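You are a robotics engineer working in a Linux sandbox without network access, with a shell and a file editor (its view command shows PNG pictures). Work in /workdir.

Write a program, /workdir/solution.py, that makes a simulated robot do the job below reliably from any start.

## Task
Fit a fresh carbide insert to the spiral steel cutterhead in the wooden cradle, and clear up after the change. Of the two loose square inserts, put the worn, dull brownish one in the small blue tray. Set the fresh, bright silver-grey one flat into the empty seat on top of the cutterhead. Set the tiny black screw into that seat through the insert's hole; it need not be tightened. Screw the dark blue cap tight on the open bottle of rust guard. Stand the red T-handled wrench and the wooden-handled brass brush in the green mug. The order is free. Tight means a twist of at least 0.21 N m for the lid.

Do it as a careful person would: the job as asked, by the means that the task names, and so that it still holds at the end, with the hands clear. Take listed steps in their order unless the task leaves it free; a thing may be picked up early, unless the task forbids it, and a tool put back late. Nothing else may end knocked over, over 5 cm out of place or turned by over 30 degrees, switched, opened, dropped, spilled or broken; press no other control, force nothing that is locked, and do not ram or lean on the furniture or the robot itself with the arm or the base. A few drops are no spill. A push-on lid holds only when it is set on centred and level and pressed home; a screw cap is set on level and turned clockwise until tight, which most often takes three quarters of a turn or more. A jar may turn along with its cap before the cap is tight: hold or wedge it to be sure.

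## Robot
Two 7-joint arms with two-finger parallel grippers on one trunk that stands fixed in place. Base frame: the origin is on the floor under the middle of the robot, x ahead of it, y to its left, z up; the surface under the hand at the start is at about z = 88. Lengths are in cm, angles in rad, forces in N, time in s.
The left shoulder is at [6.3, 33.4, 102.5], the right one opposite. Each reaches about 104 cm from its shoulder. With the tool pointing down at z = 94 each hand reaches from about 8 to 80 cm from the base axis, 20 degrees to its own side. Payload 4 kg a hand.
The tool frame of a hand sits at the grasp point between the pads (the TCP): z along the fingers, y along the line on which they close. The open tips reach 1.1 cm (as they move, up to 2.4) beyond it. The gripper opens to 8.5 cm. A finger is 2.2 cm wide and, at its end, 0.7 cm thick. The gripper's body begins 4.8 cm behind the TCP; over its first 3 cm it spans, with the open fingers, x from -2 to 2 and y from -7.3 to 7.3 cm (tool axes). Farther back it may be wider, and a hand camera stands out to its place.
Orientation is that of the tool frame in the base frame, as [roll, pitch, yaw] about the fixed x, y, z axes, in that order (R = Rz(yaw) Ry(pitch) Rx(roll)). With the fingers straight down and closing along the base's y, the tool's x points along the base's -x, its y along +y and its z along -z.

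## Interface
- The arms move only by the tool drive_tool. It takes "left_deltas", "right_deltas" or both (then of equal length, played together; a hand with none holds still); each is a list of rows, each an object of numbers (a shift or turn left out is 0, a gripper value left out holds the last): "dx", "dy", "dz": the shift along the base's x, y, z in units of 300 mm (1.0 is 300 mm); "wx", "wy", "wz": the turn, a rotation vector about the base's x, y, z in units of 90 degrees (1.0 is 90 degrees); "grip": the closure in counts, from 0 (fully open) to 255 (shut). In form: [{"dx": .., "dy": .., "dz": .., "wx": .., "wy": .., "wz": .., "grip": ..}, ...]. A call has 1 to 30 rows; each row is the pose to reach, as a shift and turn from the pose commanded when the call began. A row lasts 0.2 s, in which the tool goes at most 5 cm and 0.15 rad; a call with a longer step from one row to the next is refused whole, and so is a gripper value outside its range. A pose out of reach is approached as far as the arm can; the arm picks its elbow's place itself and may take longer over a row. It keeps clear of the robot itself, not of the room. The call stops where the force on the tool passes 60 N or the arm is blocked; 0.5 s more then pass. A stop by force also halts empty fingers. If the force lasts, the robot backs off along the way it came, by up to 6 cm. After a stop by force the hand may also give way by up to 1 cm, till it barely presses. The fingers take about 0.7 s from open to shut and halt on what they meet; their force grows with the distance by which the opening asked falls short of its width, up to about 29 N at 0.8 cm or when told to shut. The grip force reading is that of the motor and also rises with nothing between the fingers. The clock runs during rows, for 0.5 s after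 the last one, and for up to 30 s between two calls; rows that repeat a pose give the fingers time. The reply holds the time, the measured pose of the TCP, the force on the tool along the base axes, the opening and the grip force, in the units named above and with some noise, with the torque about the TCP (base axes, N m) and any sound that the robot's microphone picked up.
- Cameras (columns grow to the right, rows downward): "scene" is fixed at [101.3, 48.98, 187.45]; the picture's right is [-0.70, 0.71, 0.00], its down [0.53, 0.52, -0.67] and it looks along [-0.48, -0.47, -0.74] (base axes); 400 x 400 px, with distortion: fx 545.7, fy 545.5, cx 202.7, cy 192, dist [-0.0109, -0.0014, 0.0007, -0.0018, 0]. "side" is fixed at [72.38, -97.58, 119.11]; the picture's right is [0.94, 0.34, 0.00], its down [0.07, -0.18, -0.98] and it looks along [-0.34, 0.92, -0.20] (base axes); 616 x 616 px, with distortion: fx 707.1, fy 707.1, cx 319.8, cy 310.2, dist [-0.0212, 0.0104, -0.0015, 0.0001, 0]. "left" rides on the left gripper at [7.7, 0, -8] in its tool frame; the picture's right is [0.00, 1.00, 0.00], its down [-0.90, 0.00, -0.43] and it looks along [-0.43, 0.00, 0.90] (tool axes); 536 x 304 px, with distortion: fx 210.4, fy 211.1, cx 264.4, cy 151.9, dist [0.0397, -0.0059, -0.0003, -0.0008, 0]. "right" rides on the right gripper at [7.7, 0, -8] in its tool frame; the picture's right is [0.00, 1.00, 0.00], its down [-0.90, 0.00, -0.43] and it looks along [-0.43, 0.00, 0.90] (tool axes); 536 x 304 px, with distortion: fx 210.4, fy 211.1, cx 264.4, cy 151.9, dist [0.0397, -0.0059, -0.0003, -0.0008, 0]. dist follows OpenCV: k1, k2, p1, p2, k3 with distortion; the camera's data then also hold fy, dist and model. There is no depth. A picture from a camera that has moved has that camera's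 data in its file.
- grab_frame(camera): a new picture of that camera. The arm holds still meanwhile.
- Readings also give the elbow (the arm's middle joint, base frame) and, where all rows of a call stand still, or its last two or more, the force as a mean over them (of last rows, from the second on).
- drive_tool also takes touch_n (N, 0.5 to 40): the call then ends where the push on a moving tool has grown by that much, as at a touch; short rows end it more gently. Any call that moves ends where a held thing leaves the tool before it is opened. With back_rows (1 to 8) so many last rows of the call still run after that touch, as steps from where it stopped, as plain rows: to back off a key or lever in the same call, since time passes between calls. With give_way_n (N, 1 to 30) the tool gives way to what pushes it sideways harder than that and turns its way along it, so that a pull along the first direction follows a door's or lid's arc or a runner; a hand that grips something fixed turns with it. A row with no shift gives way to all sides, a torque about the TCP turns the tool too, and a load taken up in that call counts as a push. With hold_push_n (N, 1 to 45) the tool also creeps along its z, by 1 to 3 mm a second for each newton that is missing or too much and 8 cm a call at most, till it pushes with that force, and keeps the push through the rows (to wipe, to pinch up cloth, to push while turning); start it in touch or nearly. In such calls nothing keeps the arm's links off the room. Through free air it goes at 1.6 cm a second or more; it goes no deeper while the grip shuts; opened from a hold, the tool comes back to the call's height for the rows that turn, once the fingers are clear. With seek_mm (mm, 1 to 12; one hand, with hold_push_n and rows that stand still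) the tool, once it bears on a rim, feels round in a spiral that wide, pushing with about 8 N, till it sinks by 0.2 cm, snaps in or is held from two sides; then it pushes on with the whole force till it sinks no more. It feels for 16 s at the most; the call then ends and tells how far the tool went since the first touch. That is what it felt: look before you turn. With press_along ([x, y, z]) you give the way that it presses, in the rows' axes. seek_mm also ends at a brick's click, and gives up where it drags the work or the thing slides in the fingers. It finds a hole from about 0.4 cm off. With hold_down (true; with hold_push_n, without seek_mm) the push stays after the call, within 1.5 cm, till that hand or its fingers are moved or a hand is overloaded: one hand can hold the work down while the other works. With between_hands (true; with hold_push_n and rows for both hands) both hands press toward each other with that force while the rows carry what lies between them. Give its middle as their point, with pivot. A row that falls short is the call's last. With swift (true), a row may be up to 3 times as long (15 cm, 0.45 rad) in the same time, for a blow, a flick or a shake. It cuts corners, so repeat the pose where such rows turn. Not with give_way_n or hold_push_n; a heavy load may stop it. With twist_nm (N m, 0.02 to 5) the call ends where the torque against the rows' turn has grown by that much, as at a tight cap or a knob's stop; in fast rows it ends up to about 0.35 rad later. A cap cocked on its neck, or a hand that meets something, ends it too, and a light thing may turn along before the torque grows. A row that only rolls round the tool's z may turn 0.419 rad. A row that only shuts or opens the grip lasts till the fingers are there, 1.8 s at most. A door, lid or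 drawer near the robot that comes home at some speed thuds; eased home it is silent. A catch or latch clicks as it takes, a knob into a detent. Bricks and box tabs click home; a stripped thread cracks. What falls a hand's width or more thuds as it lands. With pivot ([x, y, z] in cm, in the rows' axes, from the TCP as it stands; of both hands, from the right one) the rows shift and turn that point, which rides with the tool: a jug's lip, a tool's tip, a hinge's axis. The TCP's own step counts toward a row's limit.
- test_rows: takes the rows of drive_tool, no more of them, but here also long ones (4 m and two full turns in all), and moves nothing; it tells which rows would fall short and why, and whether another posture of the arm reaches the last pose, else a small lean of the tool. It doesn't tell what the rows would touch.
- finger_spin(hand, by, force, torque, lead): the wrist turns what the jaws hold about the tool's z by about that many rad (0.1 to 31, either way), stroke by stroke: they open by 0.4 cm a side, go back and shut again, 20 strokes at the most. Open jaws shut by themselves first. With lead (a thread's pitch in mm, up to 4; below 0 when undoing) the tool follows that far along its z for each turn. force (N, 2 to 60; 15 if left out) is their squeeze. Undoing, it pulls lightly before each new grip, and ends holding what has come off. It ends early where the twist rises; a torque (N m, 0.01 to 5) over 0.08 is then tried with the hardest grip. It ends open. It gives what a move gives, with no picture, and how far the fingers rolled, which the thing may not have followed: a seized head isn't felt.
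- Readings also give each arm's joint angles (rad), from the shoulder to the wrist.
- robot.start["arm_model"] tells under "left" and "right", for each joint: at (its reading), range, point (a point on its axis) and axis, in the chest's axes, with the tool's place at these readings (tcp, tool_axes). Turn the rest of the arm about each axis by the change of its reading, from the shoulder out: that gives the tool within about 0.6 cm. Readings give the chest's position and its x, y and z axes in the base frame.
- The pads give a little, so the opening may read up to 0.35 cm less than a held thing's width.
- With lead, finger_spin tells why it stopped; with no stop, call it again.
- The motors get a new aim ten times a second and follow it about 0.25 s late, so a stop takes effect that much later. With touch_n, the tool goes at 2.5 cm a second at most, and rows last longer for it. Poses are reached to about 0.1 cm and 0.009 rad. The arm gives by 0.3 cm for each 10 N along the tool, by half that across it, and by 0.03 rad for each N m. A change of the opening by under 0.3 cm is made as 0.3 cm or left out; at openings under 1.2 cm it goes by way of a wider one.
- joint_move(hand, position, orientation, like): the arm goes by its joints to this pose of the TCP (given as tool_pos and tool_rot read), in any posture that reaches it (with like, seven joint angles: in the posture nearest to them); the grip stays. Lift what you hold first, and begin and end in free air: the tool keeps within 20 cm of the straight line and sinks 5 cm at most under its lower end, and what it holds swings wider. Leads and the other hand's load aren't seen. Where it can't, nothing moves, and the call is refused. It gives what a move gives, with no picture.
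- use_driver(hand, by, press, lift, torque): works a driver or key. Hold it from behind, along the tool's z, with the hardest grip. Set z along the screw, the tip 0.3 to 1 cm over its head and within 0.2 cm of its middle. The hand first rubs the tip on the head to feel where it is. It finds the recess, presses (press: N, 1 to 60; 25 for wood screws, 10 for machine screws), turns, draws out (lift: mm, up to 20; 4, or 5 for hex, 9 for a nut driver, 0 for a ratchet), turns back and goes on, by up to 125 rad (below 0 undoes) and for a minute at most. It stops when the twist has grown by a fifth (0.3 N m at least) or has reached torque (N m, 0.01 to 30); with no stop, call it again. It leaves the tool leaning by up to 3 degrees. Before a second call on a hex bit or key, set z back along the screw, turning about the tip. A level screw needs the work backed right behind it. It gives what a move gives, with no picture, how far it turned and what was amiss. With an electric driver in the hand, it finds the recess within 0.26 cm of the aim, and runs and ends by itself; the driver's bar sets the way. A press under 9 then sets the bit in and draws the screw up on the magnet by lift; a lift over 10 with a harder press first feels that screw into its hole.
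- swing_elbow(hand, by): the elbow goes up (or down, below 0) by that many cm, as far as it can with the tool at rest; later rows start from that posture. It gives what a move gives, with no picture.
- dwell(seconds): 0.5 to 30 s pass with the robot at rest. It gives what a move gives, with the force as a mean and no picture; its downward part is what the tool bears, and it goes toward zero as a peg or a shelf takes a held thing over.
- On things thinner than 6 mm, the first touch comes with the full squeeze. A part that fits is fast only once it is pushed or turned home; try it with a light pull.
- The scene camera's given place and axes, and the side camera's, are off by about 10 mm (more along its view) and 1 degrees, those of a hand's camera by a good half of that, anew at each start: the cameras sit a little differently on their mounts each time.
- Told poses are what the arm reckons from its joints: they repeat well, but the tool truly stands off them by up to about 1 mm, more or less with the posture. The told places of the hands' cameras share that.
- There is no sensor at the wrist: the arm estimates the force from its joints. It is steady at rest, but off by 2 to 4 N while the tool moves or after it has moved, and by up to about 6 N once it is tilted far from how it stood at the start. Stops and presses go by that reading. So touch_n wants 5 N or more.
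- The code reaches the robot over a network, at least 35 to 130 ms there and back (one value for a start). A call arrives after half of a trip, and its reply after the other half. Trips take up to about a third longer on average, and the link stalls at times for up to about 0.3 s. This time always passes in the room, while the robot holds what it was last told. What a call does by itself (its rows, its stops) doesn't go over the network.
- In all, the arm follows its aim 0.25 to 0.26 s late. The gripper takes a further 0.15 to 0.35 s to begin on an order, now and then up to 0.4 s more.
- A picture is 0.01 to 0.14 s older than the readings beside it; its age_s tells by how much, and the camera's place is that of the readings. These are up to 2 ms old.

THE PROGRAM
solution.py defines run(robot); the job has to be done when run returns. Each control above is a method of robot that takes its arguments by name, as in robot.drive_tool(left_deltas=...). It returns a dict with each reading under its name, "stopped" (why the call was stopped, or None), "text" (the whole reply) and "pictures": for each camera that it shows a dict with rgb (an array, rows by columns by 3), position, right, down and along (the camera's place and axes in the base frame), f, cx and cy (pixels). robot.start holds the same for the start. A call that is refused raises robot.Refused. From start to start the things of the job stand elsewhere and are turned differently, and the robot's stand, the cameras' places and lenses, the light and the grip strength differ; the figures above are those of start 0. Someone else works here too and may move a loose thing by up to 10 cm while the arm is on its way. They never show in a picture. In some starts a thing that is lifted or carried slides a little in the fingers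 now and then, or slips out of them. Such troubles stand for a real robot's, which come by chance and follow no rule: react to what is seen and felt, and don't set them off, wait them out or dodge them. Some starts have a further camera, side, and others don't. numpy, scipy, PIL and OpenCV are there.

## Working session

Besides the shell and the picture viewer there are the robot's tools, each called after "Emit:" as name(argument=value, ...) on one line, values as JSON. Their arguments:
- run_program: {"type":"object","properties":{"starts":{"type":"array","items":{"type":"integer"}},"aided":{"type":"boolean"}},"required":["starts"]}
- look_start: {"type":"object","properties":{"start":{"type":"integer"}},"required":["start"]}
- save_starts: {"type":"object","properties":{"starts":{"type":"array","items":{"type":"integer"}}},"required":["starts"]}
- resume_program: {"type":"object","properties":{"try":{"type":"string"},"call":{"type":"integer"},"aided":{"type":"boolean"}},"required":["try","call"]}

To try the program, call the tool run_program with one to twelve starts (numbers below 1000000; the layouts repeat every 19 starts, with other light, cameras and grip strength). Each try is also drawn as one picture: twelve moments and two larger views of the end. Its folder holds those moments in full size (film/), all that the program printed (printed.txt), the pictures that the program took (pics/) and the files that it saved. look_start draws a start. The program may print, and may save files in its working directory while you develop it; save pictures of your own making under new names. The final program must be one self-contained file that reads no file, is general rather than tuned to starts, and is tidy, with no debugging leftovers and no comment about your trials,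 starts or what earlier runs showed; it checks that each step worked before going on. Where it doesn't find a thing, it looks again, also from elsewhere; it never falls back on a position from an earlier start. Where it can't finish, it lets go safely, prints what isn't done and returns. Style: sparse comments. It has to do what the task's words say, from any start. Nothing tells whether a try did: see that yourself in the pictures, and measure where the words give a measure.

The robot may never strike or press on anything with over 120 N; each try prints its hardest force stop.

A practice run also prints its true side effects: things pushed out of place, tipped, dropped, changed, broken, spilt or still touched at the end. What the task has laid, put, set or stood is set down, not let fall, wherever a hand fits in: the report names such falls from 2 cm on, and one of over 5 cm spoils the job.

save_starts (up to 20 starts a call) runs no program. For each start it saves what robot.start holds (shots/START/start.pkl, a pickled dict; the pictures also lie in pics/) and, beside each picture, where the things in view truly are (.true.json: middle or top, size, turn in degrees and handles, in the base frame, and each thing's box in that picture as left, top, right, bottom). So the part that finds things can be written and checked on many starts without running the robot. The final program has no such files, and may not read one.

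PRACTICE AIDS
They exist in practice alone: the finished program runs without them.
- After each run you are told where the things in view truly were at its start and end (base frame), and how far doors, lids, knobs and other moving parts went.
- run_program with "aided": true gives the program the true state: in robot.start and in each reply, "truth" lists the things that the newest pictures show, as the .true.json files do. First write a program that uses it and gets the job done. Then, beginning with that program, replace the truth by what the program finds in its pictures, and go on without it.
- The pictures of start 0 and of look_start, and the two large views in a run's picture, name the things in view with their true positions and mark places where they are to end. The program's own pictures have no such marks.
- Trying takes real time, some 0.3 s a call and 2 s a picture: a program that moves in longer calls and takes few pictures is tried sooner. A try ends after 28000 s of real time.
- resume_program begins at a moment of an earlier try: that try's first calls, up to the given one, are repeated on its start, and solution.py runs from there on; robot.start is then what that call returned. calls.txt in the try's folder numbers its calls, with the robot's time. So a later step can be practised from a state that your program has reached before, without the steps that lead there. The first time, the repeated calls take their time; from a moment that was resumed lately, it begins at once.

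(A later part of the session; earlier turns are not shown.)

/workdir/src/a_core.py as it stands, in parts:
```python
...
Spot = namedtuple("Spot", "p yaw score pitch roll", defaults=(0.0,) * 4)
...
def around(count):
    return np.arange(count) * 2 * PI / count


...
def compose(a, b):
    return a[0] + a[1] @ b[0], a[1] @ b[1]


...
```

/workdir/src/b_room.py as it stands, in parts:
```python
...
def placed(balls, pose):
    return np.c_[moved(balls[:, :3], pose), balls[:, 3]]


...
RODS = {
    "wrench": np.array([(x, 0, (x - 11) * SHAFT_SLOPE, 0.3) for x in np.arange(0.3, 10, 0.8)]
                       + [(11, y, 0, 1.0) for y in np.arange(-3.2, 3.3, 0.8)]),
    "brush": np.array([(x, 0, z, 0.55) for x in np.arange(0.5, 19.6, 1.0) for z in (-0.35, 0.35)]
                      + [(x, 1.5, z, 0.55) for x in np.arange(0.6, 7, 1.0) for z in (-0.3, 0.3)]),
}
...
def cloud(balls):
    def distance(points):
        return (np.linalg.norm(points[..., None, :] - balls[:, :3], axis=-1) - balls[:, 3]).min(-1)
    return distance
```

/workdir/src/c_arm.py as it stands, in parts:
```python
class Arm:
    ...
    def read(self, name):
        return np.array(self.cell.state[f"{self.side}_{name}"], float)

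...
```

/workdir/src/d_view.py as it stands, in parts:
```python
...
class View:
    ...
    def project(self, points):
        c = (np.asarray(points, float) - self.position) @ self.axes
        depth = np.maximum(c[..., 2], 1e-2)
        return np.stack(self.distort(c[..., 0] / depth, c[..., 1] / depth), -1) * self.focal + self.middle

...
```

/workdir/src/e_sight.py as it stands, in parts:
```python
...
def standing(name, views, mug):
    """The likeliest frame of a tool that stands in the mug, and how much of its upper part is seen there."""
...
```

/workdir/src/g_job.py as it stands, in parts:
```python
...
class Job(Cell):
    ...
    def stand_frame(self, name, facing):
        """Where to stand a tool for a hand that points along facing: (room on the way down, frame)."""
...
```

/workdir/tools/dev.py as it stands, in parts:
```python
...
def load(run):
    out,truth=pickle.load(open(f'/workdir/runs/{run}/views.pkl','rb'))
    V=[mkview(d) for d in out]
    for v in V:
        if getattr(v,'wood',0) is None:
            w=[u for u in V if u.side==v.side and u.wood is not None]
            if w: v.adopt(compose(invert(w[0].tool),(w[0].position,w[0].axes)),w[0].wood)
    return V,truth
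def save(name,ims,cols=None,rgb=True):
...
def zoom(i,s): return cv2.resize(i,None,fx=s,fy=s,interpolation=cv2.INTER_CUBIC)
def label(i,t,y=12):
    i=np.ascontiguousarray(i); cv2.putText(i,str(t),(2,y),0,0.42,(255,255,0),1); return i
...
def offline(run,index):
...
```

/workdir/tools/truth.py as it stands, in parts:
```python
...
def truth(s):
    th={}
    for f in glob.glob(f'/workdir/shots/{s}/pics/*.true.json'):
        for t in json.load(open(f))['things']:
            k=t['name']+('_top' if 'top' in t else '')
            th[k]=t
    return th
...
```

View /workdir/view/a.png

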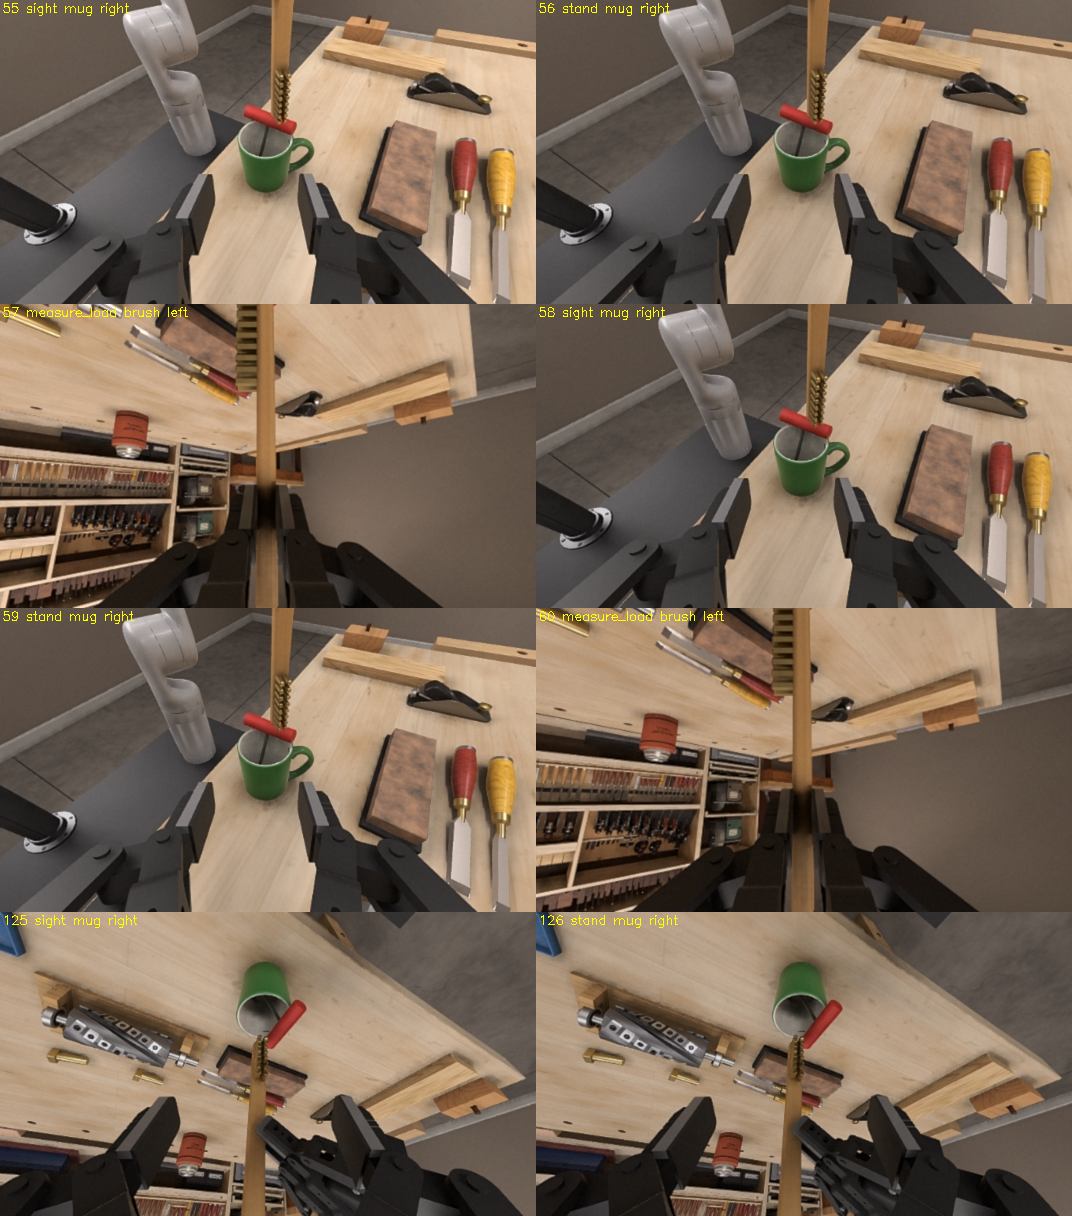

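```bash
cd /workdir; cat src/e_sight.py; cat src/b_room.py
```

```text
TOPS = {"cap": CAP_TALL, "bottle": BOTTLE_TALL, "tray": TRAY_TALL, "mug": MUG_TALL, "seat": SEAT_HIGH,
        "wrench": 0.97, "brush": 0.9, "worn": INSERT_THICK, "fresh": INSERT_THICK, "screw": SCREW_TALL}
SPECKS = ("worn", "fresh", "screw")
WHOLE_BENCH = (52.0, 0.0), (38.0, 66.0)
LEAST_SHARE = {"cap": 0.7, "bottle": 0.5, "tray": 0.6, "mug": 0.7, "seat": 0.8, "wrench": 0.6, "brush": 0.6,
               "worn": 0.35, "fresh": 0.35, "screw": 0.5}


def looks_of(name):
    """Convex parts of a thing in its spot's frame, each with its paint: (those to scan for, those to fit)."""
    if name == "cap":
        body = drum(CAP_WIDE / 2 - 0.04, 0.1 - CAP_TALL, 0)
        return [("navy", body), ("black", body)], [("black", body), ("tone", disc(CAP_WIDE / 2 - 0.04))]
    if name == "bottle":
        body, shoulder = ("black", drum(BOTTLE_WIDE / 2, -BOTTLE_TALL, -5.9)), disc(BOTTLE_WIDE / 2, -5.9)
        return ([body, ("navy", shoulder)],
                [body, ("navy", np.vstack([shoulder, disc(2.3, -4.0), disc(1.17)])), ("dark", disc(1.02))])
    if name == "tray":
        parts = [("blue", brick((-4.1, 4.1), (-2.85, 2.85), (0.2 - TRAY_TALL, 0), 0.4))]
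        return parts, parts
    if name == "mug":
        wall = np.vstack([disc(MUG_WIDE / 2 + 0.1, -0.3), disc(MUG_WIDE / 2 - 0.1, 0.3 - MUG_TALL)])
        return [("green", wall)], [("tone", wall), ("light", disc(MUG_WIDE / 2))]
    if name == "wrench":
        shaft = drum(0.26, -9.85, -1)[:, ::-1] @ turn([0, SHAFT_SLOPE, 0])
        parts = [("red", drum(0.97, -3.9, 3.9)[:, [0, 2, 1]] + [11, 0, 0]), ("dark", shaft + [11, 0, 0])]
        return parts, parts
    if name == "brush":
        head, handle = (brick(xs, (-0.55, 0.55), (-0.8, 0.8), 0.3) for xs in ((0, 7.3), (6.7, 20)))
        bristles = brick((0.5, 7), (0.55, 2.0), (-0.6, 0.6))
        return ([("tan", np.vstack([head, handle])), ("brass", bristles)],
                [("tan", handle), ("tan", np.vstack([head, bristles]))])
    if name in SPECKS:
        head = [("dark", np.vstack([disc(SCREW_WIDE / 2 - 0.08), disc(0.2, -0.35)]))]
        plate = [("tone", brick((-0.75, 0.75), (-0.75, 0.75), (0, 0))), ("tone", disc(0.48))]
        return [("edgy", disc(0.8))], head if name == "screw" else plate
    helix = turn(UP * HELIX).T
    heads = [("dark", moved(disc(0.45, 3.2), (np.array([0, 1.98 * k, -2.975]), turn([0, 0.226 * k, 0]))) @ helix)
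             for k in (-3, -2, -1, 1, 2, 3)]
    return [("steel", brick((-3, 3), (-7.3, 7.3), (-3.0, -2.0)) @ helix)] + heads[:5], heads


def lying(parts, spot):
    """Parts pitched and rolled as in a spot."""
    return [(paint, corners @ frame_of(spot._replace(yaw=0.0))[1].T) for paint, corners in parts]


def bench_grid(window, pace):
    xs, ys = (np.arange(middle - half, middle + half, pace) for middle, half in zip(*window))
    return np.stack(np.meshgrid(xs, ys, [0.0], indexing="ij"), -1)[:, :, 0]


def overhead(views, paint, points):
    """The sum of a paint at these points over the views, and how many of them see each point."""
    total = count = np.zeros(points.shape[:2], np.float32)
    for view in views:
        pixels = view.project(points)
        seen = sample(view.free, pixels)
        total, count = total + seen * sample(view.paints[paint], pixels), count + seen
    return total, count


def stencil(corners, pace):
    """A kernel for the mean over a part's footprint less the mean just round it."""
    reach = int((np.abs(corners[:, :2]).max() + 2) / pace)
    fine = np.zeros((8 * reach + 4,) * 2, np.float32)
    cv2.fillConvexPoly(fine, cv2.convexHull(np.round(4 * (corners[:, 1::-1] / pace + reach) + 1.5).astype(np.int32)), 1)
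    inside = cv2.resize(fine, None, fx=0.25, fy=0.25, interpolation=cv2.INTER_AREA)
    band = cv2.GaussianBlur(inside, (0, 0), min(0.7 / pace, 0.3 * math.sqrt(inside.sum()))) * (1 - inside)
    return inside / inside.sum() - band / band.sum()


def scan(views, parts, top, period, window, count, pace=0.3):
    """The places in a window of the bench where the views look most like these parts."""
    border = max(np.linalg.norm(corners[:, :2], axis=1).max() for _, corners in parts) + 1.5
    grid, layers = bench_grid((window[0], np.add(window[1], border)), pace), []
    for paint, corners in parts:
        low, high = corners[:, 2].min(), corners[:, 2].max()
        total, seen = overhead(views, paint, grid + UP * (top + (min(low + 1.5, (low + high) / 2))))
        layers.append((total / np.maximum(seen, 1), corners))
    yaws = np.arange(0, period, PI / 30)
    correlate = partial(cv2.filter2D, borderType=cv2.BORDER_CONSTANT)
    scores = np.array([np.prod([np.maximum(correlate(layer, -1, stencil(corners @ turn(UP * yaw).T, pace)), 0.02)
                                for layer, corners in layers], axis=0) for yaw in yaws]) ** (1 / len(layers))
    merit, spots = np.where((np.abs(grid[..., :2] - window[0]) <= window[1]).all(-1), scores.max(0), -9), []
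    for _ in range(count):
        at = np.unravel_index(merit.argmax(), merit.shape)
        spots.append(Spot(grid[at] + UP * top, yaws[scores[:, at[0], at[1]].argmax()], float(merit[at])))
        merit[np.linalg.norm(grid - grid[at], axis=-1) < 1.6] = -9
    return spots


def fitted(name, views, spot, propped=False):
    """The spot with its outline laid on the views' edges, scored by how much of it is there."""
    reaches = (4, 3, 2, 1.5) if name in ("seat", *SPECKS) else (8, 5, 3, 2, 1.5)
    slack = (1.5, 1.5, 0, 0, 0, 0 if name in ("cap", "bottle", "mug", "screw") else 0.2)
    if propped:
        slack, reaches = (1.5, 1.5, 2.0, 0.3, 0.2, 0.2), (16, 12, *reaches)
    (p, R), share = snap(views, lying(looks_of(name)[1], spot), (spot.p, turn(UP * spot.yaw)), slack, reaches)
    return spot_at((p, R @ frame_of(spot._replace(yaw=0.0))[1]), share)


def slid_fit(name, views, spot):
    """The spot of a lying tool that may have been shifted along its length."""
    along = frame_of(spot)[1][:, 0]
    spots = [fitted(name, views, spot._replace(p=spot.p + along * slide)) for slide in range(-6, 7)]
    return best((each.score - 0.04 * min(norm(each.p - spot.p), 1.5), each) for each in spots)[1]


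def swung_fit(name, views, frame, tool):
    """The frame of a held tool that may have slid or swung between the pads, and the share of its outline seen."""
    along, across = frame[1][:, 0], unit(np.cross(frame[1][:, 0], tool[1][:, 1]))
    pinch = frame[0] + along * ((backed(tool, -1.5)[0] - frame[0]) @ along)
    pads = pinch, np.array([along, np.cross(across, along), across]).T
    inside, options = compose(invert(pads), frame), []
    parts = [(paint, moved(corners, inside)) for paint, corners in looks_of(name)[1]]
    for swing, slide in product(np.arange(-4, 5) * 0.15, np.arange(-2, 3) * 1.4):
        start = compose(pads, (np.array([slide, 0, 0]), turn([0, swing, 0])))
        pivot, share = snap(views, parts, start, (1, 0.1, 0.5, 0.1, 0.1, 0), (10, 6, 4, 3, 2))
        found = compose(pivot, inside)
        in_sight = sum(sample(view.free, view.project(placed(RODS[name], found)[None, :, :3])).mean() for view in views)
        options.append((share * math.sqrt(in_sight) - 0.3 * abs(swing) - 0.025 * norm(pivot[0] - pinch), found, share))
    return best(options)[1:]


def handle_yaw(views, mug):
    """Where the mug's handle stands out; the spot's own yaw if the views do not tell."""
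    views = [view.without([drum(MUG_WIDE / 2 + 0.2, -MUG_TALL, 0) + mug.p]) for view in views]
    yaws, arc = mug.yaw + around(60), np.linspace(-1.2, 1.2, 11)[:, None]
    points = mug.p + heading(yaws)[:, None] * (4.6 + 2.5 * np.cos(arc)) + UP * (2.4 * np.sin(arc) - 4.0)
    total, seen = overhead(views, "green", points)
    merit = gaussian_filter1d(total.sum(1) / (seen.sum(1) + 3), 1.0, mode="wrap")
    return yaws[merit.argmax()] if merit.max() > 0.25 else mug.yaw


def ring_tones(views, centres, angles):
    """Darkness and coolness on four rings round each centre against the ground about it, and how rough that is."""
    radii = np.array([0.1, 0.4, 0.62, 0.88, 1.35])
    points = centres[:, None] + (radii[:, None, None] * heading(angles)).reshape(-1, 3)
    tones, rough, total = 0.0, 1.0, 1.0
    for view in views:
        if not sample(view.free, view.project(centres.mean(0)[None, None])):
            continue
        pixels = view.project(points)
        free, tone = (sample(image, pixels).reshape(len(centres), len(radii), len(angles), -1)
                      for image in (view.free, view.paints["tone"]))
        outer, clear = tone[:, -1], free[:, -1] > 0.99
        ground = (outer * clear).sum(1) / (clear.sum(1) + 1e-6)
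        steps = np.linalg.norm((outer - np.roll(outer, 1, 1)) * clear * np.roll(clear, 1, 1) * [1, 2], axis=-1).mean(1)
        steps += 0.5 * ramp(np.linalg.norm((ground - [0.2, 0]) * [0.3, 1], axis=-1), 0.2, 0.5)
        weight = ramp(free.mean((1, 2, 3)), 0.6, 0.95) / (np.median(steps) + 0.02) ** 2
        tones = tones + weight[:, None, None, None] * (tone - ground[:, None, None]) * (free > 0.99)
        rough, total = rough + weight * steps, total + weight
    total = total * np.ones(len(centres))
    return tones * np.ones((len(centres), len(radii), len(angles), 2)) / total[:, None, None, None], rough / total


def examine(name, views, p):
    """The best place near p for a tiny thing, scored from 0 to 1 by how much it looks like one."""
    centres, angles = bench_grid((p[:2], (0.66, 0.66)), 0.06).reshape(-1, 3) + UP * (BENCH + TOPS[name]), around(24)
    tones, rough = ring_tones(views, centres, angles)
    rings = tones.mean(2)
    dark, face = rings[..., 0].T, (rings[:, 2] - rings[:, 3]) * [1, 2]
    rim, edge = dark[1] - (dark[0] + dark[2]) / 2, np.linalg.norm(face, axis=1)
    at = np.argmax(dark[0] + dark[1] - dark[2] if name == "screw" else rim + edge)
    plain = ramp(rough[at], 0.09, 0.04)
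    if name == "screw":
        blot = ramp(dark[0, at], 0.5, 0.85) * ramp(dark[1, at], 0.2, 0.4) * ramp(edge[at], 0.45, 0.3)
        return Spot(centres[at], 0.0, plain * blot * ramp(abs(dark[3, at]), 0.3, 0.15))
    corners = tones[at, 3] @ (face[at] * [1, 2]) @ np.exp(4j * angles)
    cool = rings[at, 2, 1]
    kind = ramp(cool, 0.07, 0.17) if name == "fresh" else ramp(cool, 0.2, 0.11) * ramp(dark[1, at], 0.1, 0.2)
    even = ramp(np.abs(tones[at, 2, :, 0] - dark[2, at]).mean(), 0.3, 0.18)
    holed = ramp(dark[0, at], 0.62, 0.36) * ramp(rim[at] + edge[at], 0.08, 0.2)
    return Spot(centres[at], np.angle(corners) / 4 + PI / 4, plain * even * kind * holed)


def poll(name, views, p):
    """As examine, but each view has its own vote, since an insert's face shines differently in each."""
    votes, weights = [(0.0, Spot(p))], 0.3
    for view in views:
        rings = view.project(np.array([disc(radius) + p for radius in (0.6, 1.6, 2.0)]))
        free, wood = sample(view.free, rings), sample(view.paints["wood"], rings)
        weight = ramp(free[0].mean(), 0.7, 1.0) * ramp(free[1].mean(), 0.4, 0.9)
        if weight > 0:
            spot, bare = examine(name, [view], p), np.average(wood[1:], weights=free[1:])
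            votes.append((weight * spot.score * ramp(bare, 0.25, 0.65), spot))
            weights += weight
    return best(votes)[1]._replace(score=sum(vote for vote, _ in votes) / weights)


def recognise(views, p, names=SPECKS):
    """Which of the tiny things lies near p: (name, spot)."""
    guesses = [(name, (poll if len(views) > 1 and name != "screw" else examine)(name, views, p)) for name in names]
    spots = [(name, guess.score, fitted(name, views, guess)) for name, guess in guesses if guess.score > 0.2]
    options = [(merit * spot.score, name, spot) for name, merit, spot in spots if spot.score > 0.52]
    merit, name, spot = best(options or [(0.0, None, Spot(p))])
    return name, spot._replace(score=merit)


def sightings(name, views, window, count, props=(0.0,)):
    """Where in a window of the bench the views show a thing, flat or propped this high: (merit, spot) pairs."""
    if name in SPECKS:
        guesses = scan(views, looks_of(name)[0], BENCH + INSERT_THICK, 1e-6, window, 3 * count)
        # From afar a hint will do, since a close look comes before any grip.
        least = LEAST_SHARE[name] / (2 if window is WHOLE_BENCH else 1)
        return [(spot.score, spot) for kind, spot in (recognise(views, guess.p) for guess in guesses)
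                if kind == name and spot.score > least]
    found, period = [], {"seat": PI, "mug": 1e-6}.get(name, SYMMETRY[name])
    for prop in props:
        for high, roll in RESTS.get(name, [(TOPS[name], 0.0)]):
            parts = lying(looks_of(name)[0], Spot(np.zeros(3), roll=roll))
            for guess in scan(views, parts, BENCH + high + prop, period, window, count):
                spot = fitted(name, views, guess._replace(yaw=wrap(guess.yaw, period), roll=roll), prop > 0)
                sunk = prop and min(z - radius for *_, z, radius in placed(RODS[name], frame_of(spot))) < BENCH - 0.4
                if spot.score > LEAST_SHARE[name] and not sunk:
                    found.append((guess.score * (spot.score - 0.08 * (prop > 0)) ** 2, spot))
        if any(spot.score > 0.82 for _, spot in found):
            break
    return found


def screw_fit(views, spots, reach=0.9, pace=0.04):
    """The one of these spots of the screw, shifted within reach, whose silhouette the views show best."""
    options, rim = [], round(reach / pace)
    head, shank = np.vstack([drum(SCREW_WIDE / 2, -0.06, 0), disc(SHANK / 2, -0.34)]), drum(SHANK / 2, -SCREW_TALL, 0)
    correlate = partial(cv2.matchTemplate, method=cv2.TM_CCORR)
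    for spot in spots:
        grid = bench_grid((spot.p[:2], (1.6 + reach,) * 2), pace) + UP * spot.p[2]
        shared, total = 0.0, 0.1 / pace ** 2
        for view in views:
            free, seen = (sample(image, view.project(grid)) for image in (view.free, view.paints["soot"]))
            shape = np.zeros_like(seen)
            for corners in (head, shank):
                rays = moved(corners, frame_of(spot)) - view.position
                flat = view.position + rays * (spot.p[2] - view.position[2]) / rays[:, 2:] - grid[0, 0]
                hull = cv2.convexHull(np.round(flat[:, 1::-1] * 16 / pace).astype(np.int32))
                cv2.fillConvexPoly(shape, hull, 1, shift=4)
            shape = cv2.GaussianBlur(shape, (0, 0), 0.06 / pace)[rim:-rim, rim:-rim]
            near = ramp(cv2.GaussianBlur(shape, (0, 0), 0.25 / pace), 0.03, 0.15)
            shared = shared + 2 * correlate(free * seen, shape)
            total = total + correlate(free, shape ** 2) + correlate(free * seen ** 2, near)
        match = shared / total
        at = np.unravel_index(match.argmax(), match.shape)
        shift = np.r_[np.subtract(at, rim) * pace, 0]
        options.append((match[at], spot._replace(p=spot.p + shift, score=float(match[at]))))
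    return best(options)[1]


def screw_seated(view, screw):
    """Whether the dark screw fills the insert's hole and stands out of it."""
    parts = [("dark", drum(0.47, -0.52, 0))]
    (p, _), share = snap([view], parts, frame_of(screw), (1.5, 1.5, 0, 0, 0, 0), (4, 3, 2, 1.5))
    head, face = (np.median(sample(view.paints["dark"], view.project(ring[None] + p)))
                  for ring in (disc(0.2, -0.22), disc(0.65, -0.52)))
    return share > 0.55 and apart(p, screw.p) < 0.2 and 2 * head - face > 1.7


def bodies_of(name, frame, margin=0.3):
    """Convex bodies that cover a thing."""
    return [moved(np.vstack(shells(np.c_[corners, np.full(len(corners), margin)])), frame)
            for _, corners in looks_of(name)[1]]


def near_edge(views):
    """The x at which the bench's wood begins."""
    grid = bench_grid(WHOLE_BENCH, 0.5)
    wood, seen = overhead(views, "wood", grid + UP * BENCH)
    return grid[np.argmax(wood.sum(1) > 0.4 * seen.sum(1)), 0, 0]


def carve(views, known, edge, pace=0.5):
    """Distance to all that stands on the bench and is not of its wood in any view, known shapes aside."""
    grid = bench_grid(WHOLE_BENCH, pace)
    layers = [overhead(views, "wood", grid + UP * (BENCH + 0.7 + pace * level)) for level in range(7)]
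    solid = np.logical_and.accumulate([(seen > 0.9) & (wood < 0.3 + 0.05 * seen) for wood, seen in layers])
    solid &= (grid[..., 0] > edge + 0.7) & (np.min([shape(grid + UP * BENCH) for shape in known], axis=0) > 1.5)
    solid = np.array([cv2.morphologyEx(layer.astype(np.uint8), cv2.MORPH_OPEN, np.ones((3, 3))) for layer in solid])
    field = distance_transform_edt(np.pad(solid, ((0, 30), (0, 0), (0, 0))) == 0) * pace - pace / 2
    origin = grid[0, 0] + UP * (BENCH + 0.7)

    def distance(points):
        cells = np.moveaxis((points - origin)[..., [2, 0, 1]] / pace, -1, 0).reshape(3, -1)
        return map_coordinates(field, cells, order=1, mode="nearest").reshape(points.shape[:-1])
    return distance


def standing(name, views, mug):
    """The likeliest frame of a tool that stands in the mug, and how much of its upper part is seen there."""
    feet, heads = ((heading(around(count)) * np.array(radii)[:, None, None]).reshape(-1, 3)
                   for count, radii in ((18, (0.8, 2.0, 3.1)), (30, (0.5, 1.3, 2.1, 2.9, 3.7, 4.5))))
    along = (heads + UP * 10 - feet[:, None]).reshape(-1, 3)
    across = np.cross(UP, along) + [1e-6, 0, 0]
    frames = np.stack([along, across, np.cross(along, across)], -1)
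    frames /= np.linalg.norm(frames, axis=1, keepdims=True)
    feet = np.repeat(feet, len(heads), 0) + at_height(mug.p, BENCH + MUG_FLOOR + 0.2)
    marks = RODS[name][RODS[name][:, 0] > 10.5]
    marks = (marks[:, None, :3] + 0.55 * marks[:, None, 3:] * np.vstack([np.eye(3), -np.eye(3)])).reshape(-1, 3)
    paint = "red" if name == "wrench" else "tan"
    total, seen = overhead(views, paint, feet[:, None] + marks @ frames.transpose(0, 2, 1))
    merit = total.sum(1) / np.maximum(seen.sum(1), 1.5 * len(marks))
    at = merit.argmax()
    return (feet[at], frames[at]), merit[at]


def fingertip(width):
    """How far the tips reach beyond the TCP at this opening."""
    return math.sqrt(5.75 ** 2 - (width / 2 - 0.57) ** 2) - 3.36


def hand_balls(width):
    """The gripper as balls (x, y, z, radius) in the tool frame; the first FINGER_BALLS are its fingers."""
    h, tip = width / 2, fingertip(width)
    knuckle, joint = np.array([h + 2.55, tip - 5.1]), np.array([5.55 + 0.16 * h, -6.4 - 0.55 * h])
    finger = [(0.6, h + 0.35, tip - 0.5, 0.5), (0.6, h + 0.4, tip - 1.3, 0.5), (0.5, h + 0.6, tip - 2.2, 0.65),
              (0.55, h + 0.75, tip - 3.2, 0.8), (0.55, h + 1.3, tip - 4.2, 0.85), (1.3, h + 0.7, tip - 4.6, 0.7)]
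    finger += [(0.55, *(knuckle + (joint - knuckle) * f), 0.75) for f in (0, 0.33, 0.67, 1)]
    finger += [(1.2, h / 2 + 1, -5.5, 0.85)]
    balls = [(x * sx, y * sy, z, r) for x, y, z, r in finger for sx in (1, -1) for sy in (1, -1)]
    balls += [(0, 2.2, -7.3, 2.6), (0, -2.2, -7.3, 2.6), (0, 0, -10.5, 4.0), (7.7, 0, -10.2, 2.3), (5, 0, -11.5, 1.6),
              (-4.3, 1, -9.3, 1.8), (-4.3, -1, -9.3, 1.8), (-4.3, 0, -11, 2.2), (6.8, 2.6, -15.3, 2.5),
              (6.8, -2.6, -15.3, 2.5)] + [(0, 0, -z, 4.8) for z in (15, 19, 23, 27, 31)]
    return np.array(balls)


FINGER_BALLS = 44
NOTHING = np.zeros((0, 4))


def placed(balls, pose):
    return np.c_[moved(balls[:, :3], pose), balls[:, 3]]


def block(centre, yaw, half, top, corner=0.0, wall=None):
    """Distance to an upright prism with round corners, hollow if it has a wall."""
    axes = turn(UP * yaw)[:, :2]

    def distance(points):
        d = np.abs((points - centre) @ axes) - half + corner
        side = np.linalg.norm(np.maximum(d, 0), axis=-1) + np.minimum(d.max(-1), 0) - corner
        if wall:
            side = np.abs(side + wall / 2) - wall / 2
        over = points[..., 2] - top
        return np.hypot(np.maximum(side, 0), np.maximum(over, 0)) + np.minimum(np.maximum(side, over), 0)
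    return distance


def post(centre, radius, top, wall=None):
    return block(centre, 0.0, (radius, radius), top, radius, wall)


def bar(a, b, radius):
    def distance(points):
        f = np.clip((points - a) @ (b - a) / ((b - a) @ (b - a)), 0, 1)
        return np.linalg.norm(points - a - f[..., None] * (b - a), axis=-1) - radius
    return distance


def shapes_of(name, spot):
    p, along = spot.p, heading(spot.yaw)
    if name == "bottle":
        return [post(p, BOTTLE_WIDE / 2, BENCH + 12.5), post(p, 2.2, BENCH + 14), post(p, CAP_WIDE / 2, p[2] + 0.5)]
    if name == "mug":
        return [post(p, MUG_WIDE / 2, p[2], 0.45), block(p + along * 5.8, spot.yaw, (1.9, 0.7), p[2] - 0.8)]
    if name == "tray":
        return [block(p, spot.yaw, TRAY_HALF, p[2], 0.3, 0.4)]
    if name == "cap":
        return [post(p, CAP_WIDE / 2, p[2])]
    if name in ("worn", "fresh"):
        return [block(p, spot.yaw, (INSERT_SIDE / 2,) * 2, p[2] + 0.4)]
    if name == "screw":
        return [post(p, 0.7, BENCH + SCREW_WIDE)]
    if name in RODS:
        return [cloud(placed(RODS[name], frame_of(spot)))]
    if name == "seat":
        yaw = spot.yaw + HELIX + PI / 2
        core, axis = p - UP * 2.95, heading(yaw)
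        spindle = [bar(core - axis * half, core + axis * half, r) for half, r in ((7.3, 3.3), (10.3, 2.0), (13, 0.9))]
        cheeks = [block(core + axis * side * 10.3, yaw, (1.0, 4.2), BENCH + 4.6) for side in (1, -1)]
        return spindle + cheeks + [block(p, yaw, (14, 4.2), BENCH + 1.2)]
    return []


HELIX = math.radians(18)
SYMMETRY = {"worn": PI / 2, "fresh": PI / 2, "screw": 1e-6, "cap": 1e-6, "bottle": 1e-6, "tray": PI,
            "seat": 2 * PI, "mug": 2 * PI, "wrench": 2 * PI, "brush": 2 * PI}

# A long tool's frame sits at the end that goes into the mug, with x along it.
SHAFT_SLOPE = 0.062
RODS = {
    "wrench": np.array([(x, 0, (x - 11) * SHAFT_SLOPE, 0.3) for x in np.arange(0.3, 10, 0.8)]
                       + [(11, y, 0, 1.0) for y in np.arange(-3.2, 3.3, 0.8)]),
    "brush": np.array([(x, 0, z, 0.55) for x in np.arange(0.5, 19.6, 1.0) for z in (-0.35, 0.35)]
                      + [(x, 1.5, z, 0.55) for x in np.arange(0.6, 7, 1.0) for z in (-0.3, 0.3)]),
}
# The ways in which it can rest on the bench: the height and the roll of that frame.
RESTS = {"wrench": [(0.97, 0.0)], "brush": [(0.9, 0.0), (0.9, PI), (0.55, PI / 2)]}
# The screw's frame sits on top of its head, with z along it; these are its height and pitch as it rests.
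ON_FOOT, ON_SIDE, ON_HEAD = (SCREW_TALL, 0.0), (0.47, 1.23), (0.0, PI)


def cloud(balls):
    def distance(points):
        return (np.linalg.norm(points[..., None, :] - balls[:, :3], axis=-1) - balls[:, 3]).min(-1)
    return distance
```

```bash
cd /workdir; cat src/d_view.py
```

```text
def ramp(values, low, high):
    return np.clip((values - low) / (high - low), 0, 1)


def sample(image, pixels):
    pixels = np.clip(pixels, -50, 2000).astype(np.float32)
    return cv2.remap(image, pixels[..., 0], pixels[..., 1], cv2.INTER_LINEAR)


def disc(radius, z=0.0):
    return heading(around(28)) * radius + UP * z


def drum(radius, low, high):
    return np.vstack([disc(radius, low), disc(radius, high)])


def brick(xs, ys, zs, corner=0.0):
    inner = np.array(list(product((xs[0] + corner, xs[1] - corner), (ys[0] + corner, ys[1] - corner), zs)))
    return (inner[:, None] + heading(around(12 if corner else 1)) * corner).reshape(-1, 3)


def shells(balls):
    spikes = np.array([unit(spike) for spike in product((-1, 0, 1), repeat=3)])
    return [ball[:3] + spikes * (1.1 * ball[3] + 0.05) for ball in balls]


def hand_screens(width, pose):
    """Convex bodies that cover the gripper closely."""
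    h, tip = width / 2, fingertip(width)
    links = hand_balls(width)[:FINGER_BALLS:4]
    bodies = [brick((-1.15, 1.15), (h - 0.04, h + 0.75), (tip - 3.9, tip - 0.1)),
              brick((-0.9, 0.9), (h + 0.6, h + 1.4), (tip - 3.9, tip - 0.9)),
              np.vstack(shells(links[3:7])), np.vstack(shells(links[5:] + [0.2, 0, 0, 0.1]))]
    return [moved(body * [1, side, 1], pose) for body in bodies for side in (1, -1)]


class View:
    """A hand camera's picture with the camera's pose and what the robot itself hides in it."""

    def __init__(self, picture, arm):
        self.rgb = np.ascontiguousarray(picture["rgb"])
        self.focal = np.array([picture["f"], picture.get("fy", picture["f"])], float)
        self.middle = np.array([picture["cx"], picture["cy"]], float)
        self.dist = np.array(picture.get("dist", np.zeros(5)), float)
        self.tool, self.opening = arm.pose, arm.opening
        self.screens = hand_screens(arm.opening, arm.pose) + shells(arm.other.body(laden=False))
        self.adopt(arm.mount, arm.wood)

    def adopt(self, mount, wood):
        (self.position, self.axes), self.wood = compose(self.tool, mount), wood

    def without(self, bodies):
        """The same view with these convex bodies screened off too."""
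        view = copy(self)
        view.paints, view.screens = self.paints, self.screens + bodies
        vars(view).pop("free", None)
        return view

    def shades(self):
        """Light, warmth (red over blue) and greenness, on a log scale."""
        mix = np.array([[1 / 3, 1, -0.5], [1 / 3, 0, 1], [1 / 3, -1, -0.5]], np.float32)
        return np.log(cv2.GaussianBlur(self.rgb.astype(np.float32), (0, 0), 0.6) + 8) @ mix

    @cached_property
    def paints(self):
        """How much each pixel is of each colour, judged against the bench's wood."""
        light, warm, green = (self.shades() - self.wood).transpose(2, 0, 1)
        woody = ramp(np.abs(warm), 0.17, 0.09) * ramp(np.abs(green), 0.055, 0.03)
        light = light - np.median(np.r_[light[(woody > 0.8) & (light > -0.7)], np.zeros(500, np.float32)])
        edgy = ramp(np.hypot(*np.gradient(light)) + 2 * np.hypot(*np.gradient(warm)), 0.03, 0.1)
        redness = self.rgb.astype(np.float32) @ np.float32([1, 0, -0.6])
        ground = cv2.morphologyEx(cv2.GaussianBlur(redness, (0, 0), 1.5), cv2.MORPH_CLOSE, np.ones((31, 31)))
        return {
            "dark": -light, "light": light, "tone": np.dstack([-light, -warm]), "edgy": edgy,
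            "wood": woody * ramp(light, -0.55, -0.35) * ramp(cv2.GaussianBlur(edgy, (0, 0), 1.0), 0.6, 0.3),
            "black": ramp(light, -0.35, -0.9) * ramp(warm, 0.2, 0.05),
            "soot": ramp(redness / np.maximum(ground, 5), 0.75, 0.47),
            "navy": ramp(green, -0.055, -0.1) * ramp(warm, -0.1, -0.3) * ramp(light, -0.15, -0.4),
            "blue": ramp(warm, -0.45, -0.75) * ramp(green, -0.11, -0.06),
            "green": ramp(green, 0.12, 0.4) * ramp(warm, 0.25, 0.1),
            "red": ramp(green, -0.1, -0.35) * ramp(warm, -0.15, 0.1),
            "tan": ramp(warm, 0.08, 0.3) * ramp(green, -0.1, -0.01),
            "brass": ramp(warm, 0.08, 0.3) * ramp(green, 0.04, 0.11),
            "steel": ramp(warm, -0.1, -0.22) * ramp(warm, -0.5, -0.4) * ramp(np.abs(green + 0.03), 0.09, 0.05)}

    @cached_property
    def free(self):
        mask = np.ones(self.rgb.shape[:2], np.float32)
        for corners in self.screens:
            rays = corners - self.position
            if (rays @ self.axes[:, 2] > 0.1 * np.linalg.norm(rays, axis=1)).all():
                cv2.fillConvexPoly(mask, cv2.convexHull(np.round(self.project(corners)).astype(np.int32)), 0)
        return mask

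    def distort(self, x, y):
        k1, k2, p1, p2, k3 = self.dist
        r2 = np.minimum(x * x + y * y, 3.0)
        gain = 1 + r2 * (k1 + r2 * (k2 + r2 * k3))
        return (x * gain + 2 * p1 * x * y + p2 * (r2 + 2 * x * x),
                y * gain + 2 * p2 * x * y + p1 * (r2 + 2 * y * y))

    def project(self, points):
        c = (np.asarray(points, float) - self.position) @ self.axes
        depth = np.maximum(c[..., 2], 1e-2)
        return np.stack(self.distort(c[..., 0] / depth, c[..., 1] / depth), -1) * self.focal + self.middle

    def outline(self, corners):
        """Points round a convex body as seen from here, or along a single edge, and their outward normals."""
        pixels = self.project(corners)
        ring = [0, 1]
        if len(corners) > 2:
            ring = cv2.convexHull(np.clip(pixels, -3000, 3000).astype(np.float32), returnPoints=False)[:, 0]
            ring = np.r_[ring, ring[0]]
        way = np.r_[0, np.cumsum(np.linalg.norm(np.diff(pixels[ring], axis=0), axis=1))]
        count = int(np.clip(way[-1] / 2, 5, 200))
        at = (np.arange(count) + 0.5) * way[-1] / count
        points, ahead = (np.stack([np.interp(at + more, way, axis) for axis in corners[ring].T], -1)
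                         for more in (0, 0.2))
        along = self.project(ahead) - self.project(points)
        return points, along[:, ::-1] * [1, -1] / np.maximum(np.linalg.norm(along, axis=1, keepdims=True), 1e-9)

    def edges(self, paint, pixels, normals, reach):
        """How far along each normal the paint falls off most steeply, and by how much; nan where it is hidden."""
        steps = np.arange(-reach - 2, reach + 2.1, 0.25)
        across = pixels[:, None] + normals[:, None] * steps[:, None]
        fall = -8 * gaussian_filter1d(sample(self.paints[paint], across), 2.5, axis=1, order=1)
        if fall.ndim > 2:
            fall = np.linalg.norm(fall * [1, 2], axis=2)
        seen = sample(self.free, across) > 0.99
        usable = (seen[:, :-16] & seen[:, 8:-8] & seen[:, 16:]) * fall[:, 8:-8]
        peak = (usable * (1 - 0.4 * (steps[8:-8] / reach) ** 2)).argmax(1)
        rows = np.arange(len(peak))
        before, top, after = (fall[rows, peak + k] for k in (7, 8, 9))
        offsets = steps[peak + 8] + np.clip((before - after) / np.minimum(before - 2 * top + after, -1e-6), -2, 2) / 8
        return offsets, np.where(seen[:, len(steps) // 2], usable[rows, peak], np.nan)


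def snap(views, parts, frame, slack, reaches):
    """Move a frame within slack (three shifts, three turns) till its parts' outlines lie on the edges seen.

    Returns the frame and the share of the outline in sight that found its edge.
    """
    slack, gone, share = np.array(slack, float), np.zeros(6), 0.0
    for reach in reaches:
        found = []
        for view, (paint, corners) in product(views, parts):
            points, normals = view.outline(moved(corners, frame))
            pixels = view.project(points)
            moves = [axis for axis in frame[1].T] + [np.cross(axis, points - frame[0]) for axis in frame[1].T]
            rates = [((view.project(points + 1e-3 * move) - pixels) * normals).sum(1) * 1e3 for move in moves]
            found.append(np.c_[(*rates, *view.edges(paint, pixels, normals, reach))])
        found = np.vstack(found)
        found = found[np.isfinite(found[:, 7])]
        if len(found) < 8:
            return frame, 0.0
        rates, offsets, trust = found[:, :6] * slack, found[:, 6], ramp(found[:, 7], 0.04, 0.25)
        step = np.zeros(6)
        for scale in (1.0, 0.5, 0.3, 0.2, 0.2, 0.2):
            weighted = rates.T * trust / (1 + ((offsets - rates @ step) / (scale * (reach + 1))) ** 2)
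            step = np.linalg.solve(weighted @ rates + 4 * np.eye(6), weighted @ offsets - 4 * gone)
        gone += step
        frame = compose(frame, (step[:3] * slack[:3], turn(step[3:] * slack[3:])))
        share = float(np.mean((found[:, 7] > 0.08) & (np.abs(offsets - rates @ step) < 1.5)))
    return frame, share


def finger_edges(width):
    """Edges of the fingertips in the tool frame, their dark side to the right: those against the bench come first."""
    h, tip = width / 2, fingertip(width) + 0.035
    edges = np.array([[(-1.1, h, tip - 3.3), (-1.1, h, tip - 0.9)], [(-0.4, h, tip), (0.4, h, tip)],
                      [(1.015, h + 0.15, tip - 0.22), (1.015, h + 0.6, tip - 0.22)],
                      [(1.1, h + 0.13, tip - 0.8), (1.1, h + 0.13, tip - 3.5)],
                      [(1.1, h + 0.64, tip - 3.5), (1.1, h + 0.64, tip - 1.5)]])
    return [each for edge in edges for each in (edge, edge[::-1] * [1, -1, 1])]
```

```bash
cd /workdir/tools; cat > /tmp/t.py <<'E'
exec(open('/workdir/tools/dev.py').read())
V,T=load('060_start130')
for i in range(48,54): print(i,V[i].tag,V[i].side)
mug=Spot(*V[52].spots['mug'])
vs=[V[51],V[52]]
fr,sh=standing('wrench',vs,mug)
print(fr,sh)
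ims=[]
for i in (51,52,55,125):
    v=V[i]; im=zoom(v.rgb,3)
    for b in placed(RODS['wrench'],fr):
        u=v.project(b[:3])*3+1; cv2.circle(im,tuple(u.astype(int).tolist()),3,(0,255,255),-1)
    c=(v.project(mug.p)*3).astype(int); x0=np.clip(c[0]-250,0,1608-500); y0=np.clip(c[1]-250,0,912-500)
    ims.append(label(im[y0:y0+500,x0:x0+500].copy(),i))
save('a',ims,2)
E
python /tmp/t.py
```

```text
48 sight mug right
49 stand mug right
50 measure_load wrench left
51 confirm_standing mug right
52 confirm_standing mug left
53 sight brush left
(array([32.015, 22.186, 88.9  ]), array([[ 0.005, -1.   , -0.007],
       [ 0.601,  0.009, -0.799],
       [ 0.799,  0.   ,  0.601]])) 0.79037863
```

View /workdir/view/a.png

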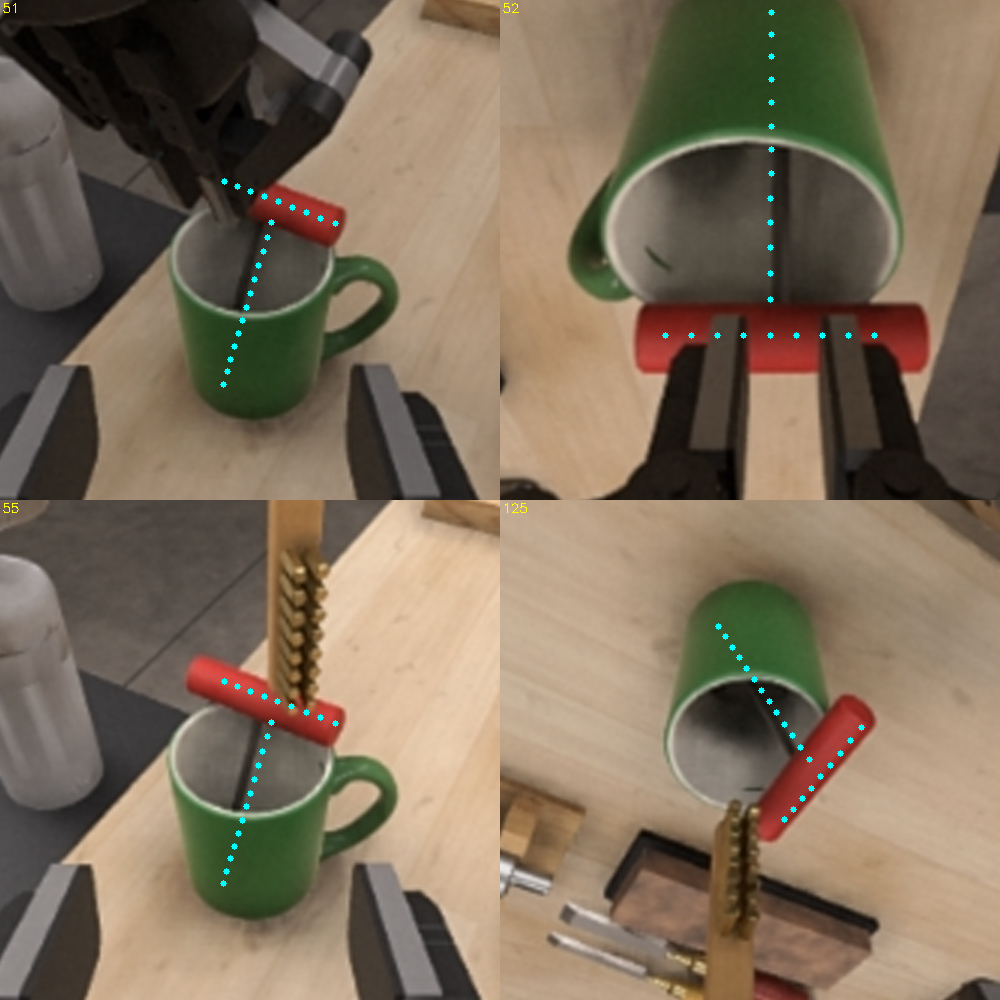

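```bash
cd /workdir/tools; cat > /tmp/t.py <<'E'
exec(open('/workdir/tools/dev.py').read())
job,V=offline('060_start130',57)
mug=job.spots['mug']; print(mug)
fr,sh=standing('wrench',[V[51],V[52]],Spot(*V[52].spots['mug']))
job.shapes['wrench']=[cloud(placed(RODS['wrench'],fr))]
print('wrench handle',placed(RODS['wrench'],fr)[-9:,:3][[0,4,8]])
for i in (57,60,63,127):
    f=compose(V[i].tool,V[i].grasp); print(i,'foot',f[0],'axes y',f[1][:,1], 'x',f[1][:,0])
    print(placed(RODS['brush'][RODS['brush'][:,0]<1],f))
arm=job.arms[1]
for a in around(24):
    room,frame=job.stand_frame('brush',a); print(round(math.degrees(a)),round(room,2),frame[0]-mug.p, frame[1][:,1])
print(V[57].truth['brass brush'], V[57].truth['star wrench'])
E
python /tmp/t.py
```

```text
Spot(p=array([32.534, 25.256, 97.5  ]), yaw=np.float64(0.6283185307179586), score=0.9915254237288136, pitch=np.float64(0.0), roll=np.float64(0.0))
wrench handle [[35.274 28.773 97.688]
 [32.075 28.801 97.688]
 [28.875 28.83  97.688]]
57 foot [ 33.718  26.518 100.977] axes y [ 0.705 -0.71  -0.001] x [-0.004 -0.005  1.   ]
[[ 33.468  26.269 101.475   0.55 ]
 [ 33.965  26.762 101.479   0.55 ]
 [ 34.56   25.239 101.573   0.55 ]
 [ 34.986  25.662 101.577   0.55 ]]
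60 foot [ 33.717  26.344 100.886] axes y [ 0.711 -0.703  0.001] x [0.002 0.003 1.   ]
[[ 33.472  26.097 101.387   0.55 ]
 [ 33.964  26.595 101.385   0.55 ]
 [ 34.575  25.078 101.489   0.55 ]
 [ 34.996  25.505 101.487   0.55 ]]
63 foot [ 33.733  26.324 100.934] axes y [ 0.705 -0.709  0.003] x [-0.004  0.001  1.   ]
[[ 33.483  26.078 101.433   0.55 ]
 [ 33.979  26.572 101.435   0.55 ]
 [ 34.575  25.049 101.538   0.55 ]
 [ 35.001  25.472 101.54    0.55 ]]
127 foot [ 34.728  25.444 100.803] axes y [-0.967 -0.256  0.003] x [0.003 0.001 1.   ]
[[ 34.64   25.783 101.303   0.55 ]
 [ 34.819  25.106 101.303   0.55 ]
 [ 33.203  25.351 101.408   0.55 ]
 [ 33.357  24.771 101.409   0.55 ]]
0 0.82 [ 1.5  -0.75 -8.6 ] [0. 1. 0.]
15 0.68 [ 1.694 -0.724 -8.6  ] [-0.259  0.966  0.   ]
30 0.54 [ 1.875 -0.65  -8.6  ] [-0.5    0.866  0.   ]
45 0.42 [ 2.03 -0.53 -8.6 ] [-0.707  0.707  0.   ]
60 0.38 [ 2.15  -0.375 -8.6  ] [-0.866  0.5    0.   ]
75 0.36 [ 2.224 -0.194 -8.6  ] [-0.966  0.259  0.   ]
90 0.41 [ 2.25  0.   -8.6 ] [-1.  0.  0.]
105 0.38 [ 2.224  0.194 -8.6  ] [-0.966 -0.259  0.   ]
120 0.36 [ 2.15   0.375 -8.6  ] [-0.866 -0.5    0.   ]
135 0.42 [ 2.03  0.53 -8.6 ] [-0.707 -0.707  0.   ]
150 0.53 [ 2.066  0.034 -8.6  ] [-0.5   -0.866  0.   ]
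165 0.67 [ 1.694  0.724 -8.6  ] [-0.259 -0.966  0.   ]
180 0.79 [ 1.5   0.75 -8.6 ] [-0. -1.  0.]
195 0.62 [ 1.306  0.724 -8.6  ] [ 0.259 -0.966  0.   ]
210 0.56 [ 1.316  1.265 -8.6  ] [ 0.5   -0.866  0.   ]
225 0.45 [ 1.161  1.146 -8.6  ] [ 0.707 -0.707  0.   ]
240 0.36 [ 0.85   0.375 -8.6  ] [ 0.866 -0.5    0.   ]
255 0.36 [ 0.776  0.194 -8.6  ] [ 0.966 -0.259  0.   ]
270 0.41 [ 0.75  0.   -8.6 ] [ 1. -0.  0.]
285 0.36 [ 0.776 -0.194 -8.6  ] [ 0.966  0.259 -0.   ]
300 0.36 [ 1.042 -0.991 -8.6  ] [ 0.866  0.5   -0.   ]
315 0.45 [ 1.161 -1.146 -8.6  ] [ 0.707  0.707 -0.   ]
330 0.57 [ 1.316 -1.265 -8.6  ] [ 0.5    0.866 -0.   ]
345 0.63 [ 1.306 -0.724 -8.6  ] [ 0.259  0.966 -0.   ]
{'name': 'brass brush', 'centre': [34.1, 25.8, 111.0], 'size': [20.0, 1.8, 2.6], 'yaw': 10.0, 'tilt': 90, 'foot_top_z': [101.0, 121.0]} {'name': 'star wrench', 'centre': [31.7, 25.0, 94.3], 'size': [8.0, 12.0, 2.0], 'yaw': 178.0, 'tilt': 58, 'foot_top_z': [88.6, 99.9]}
```

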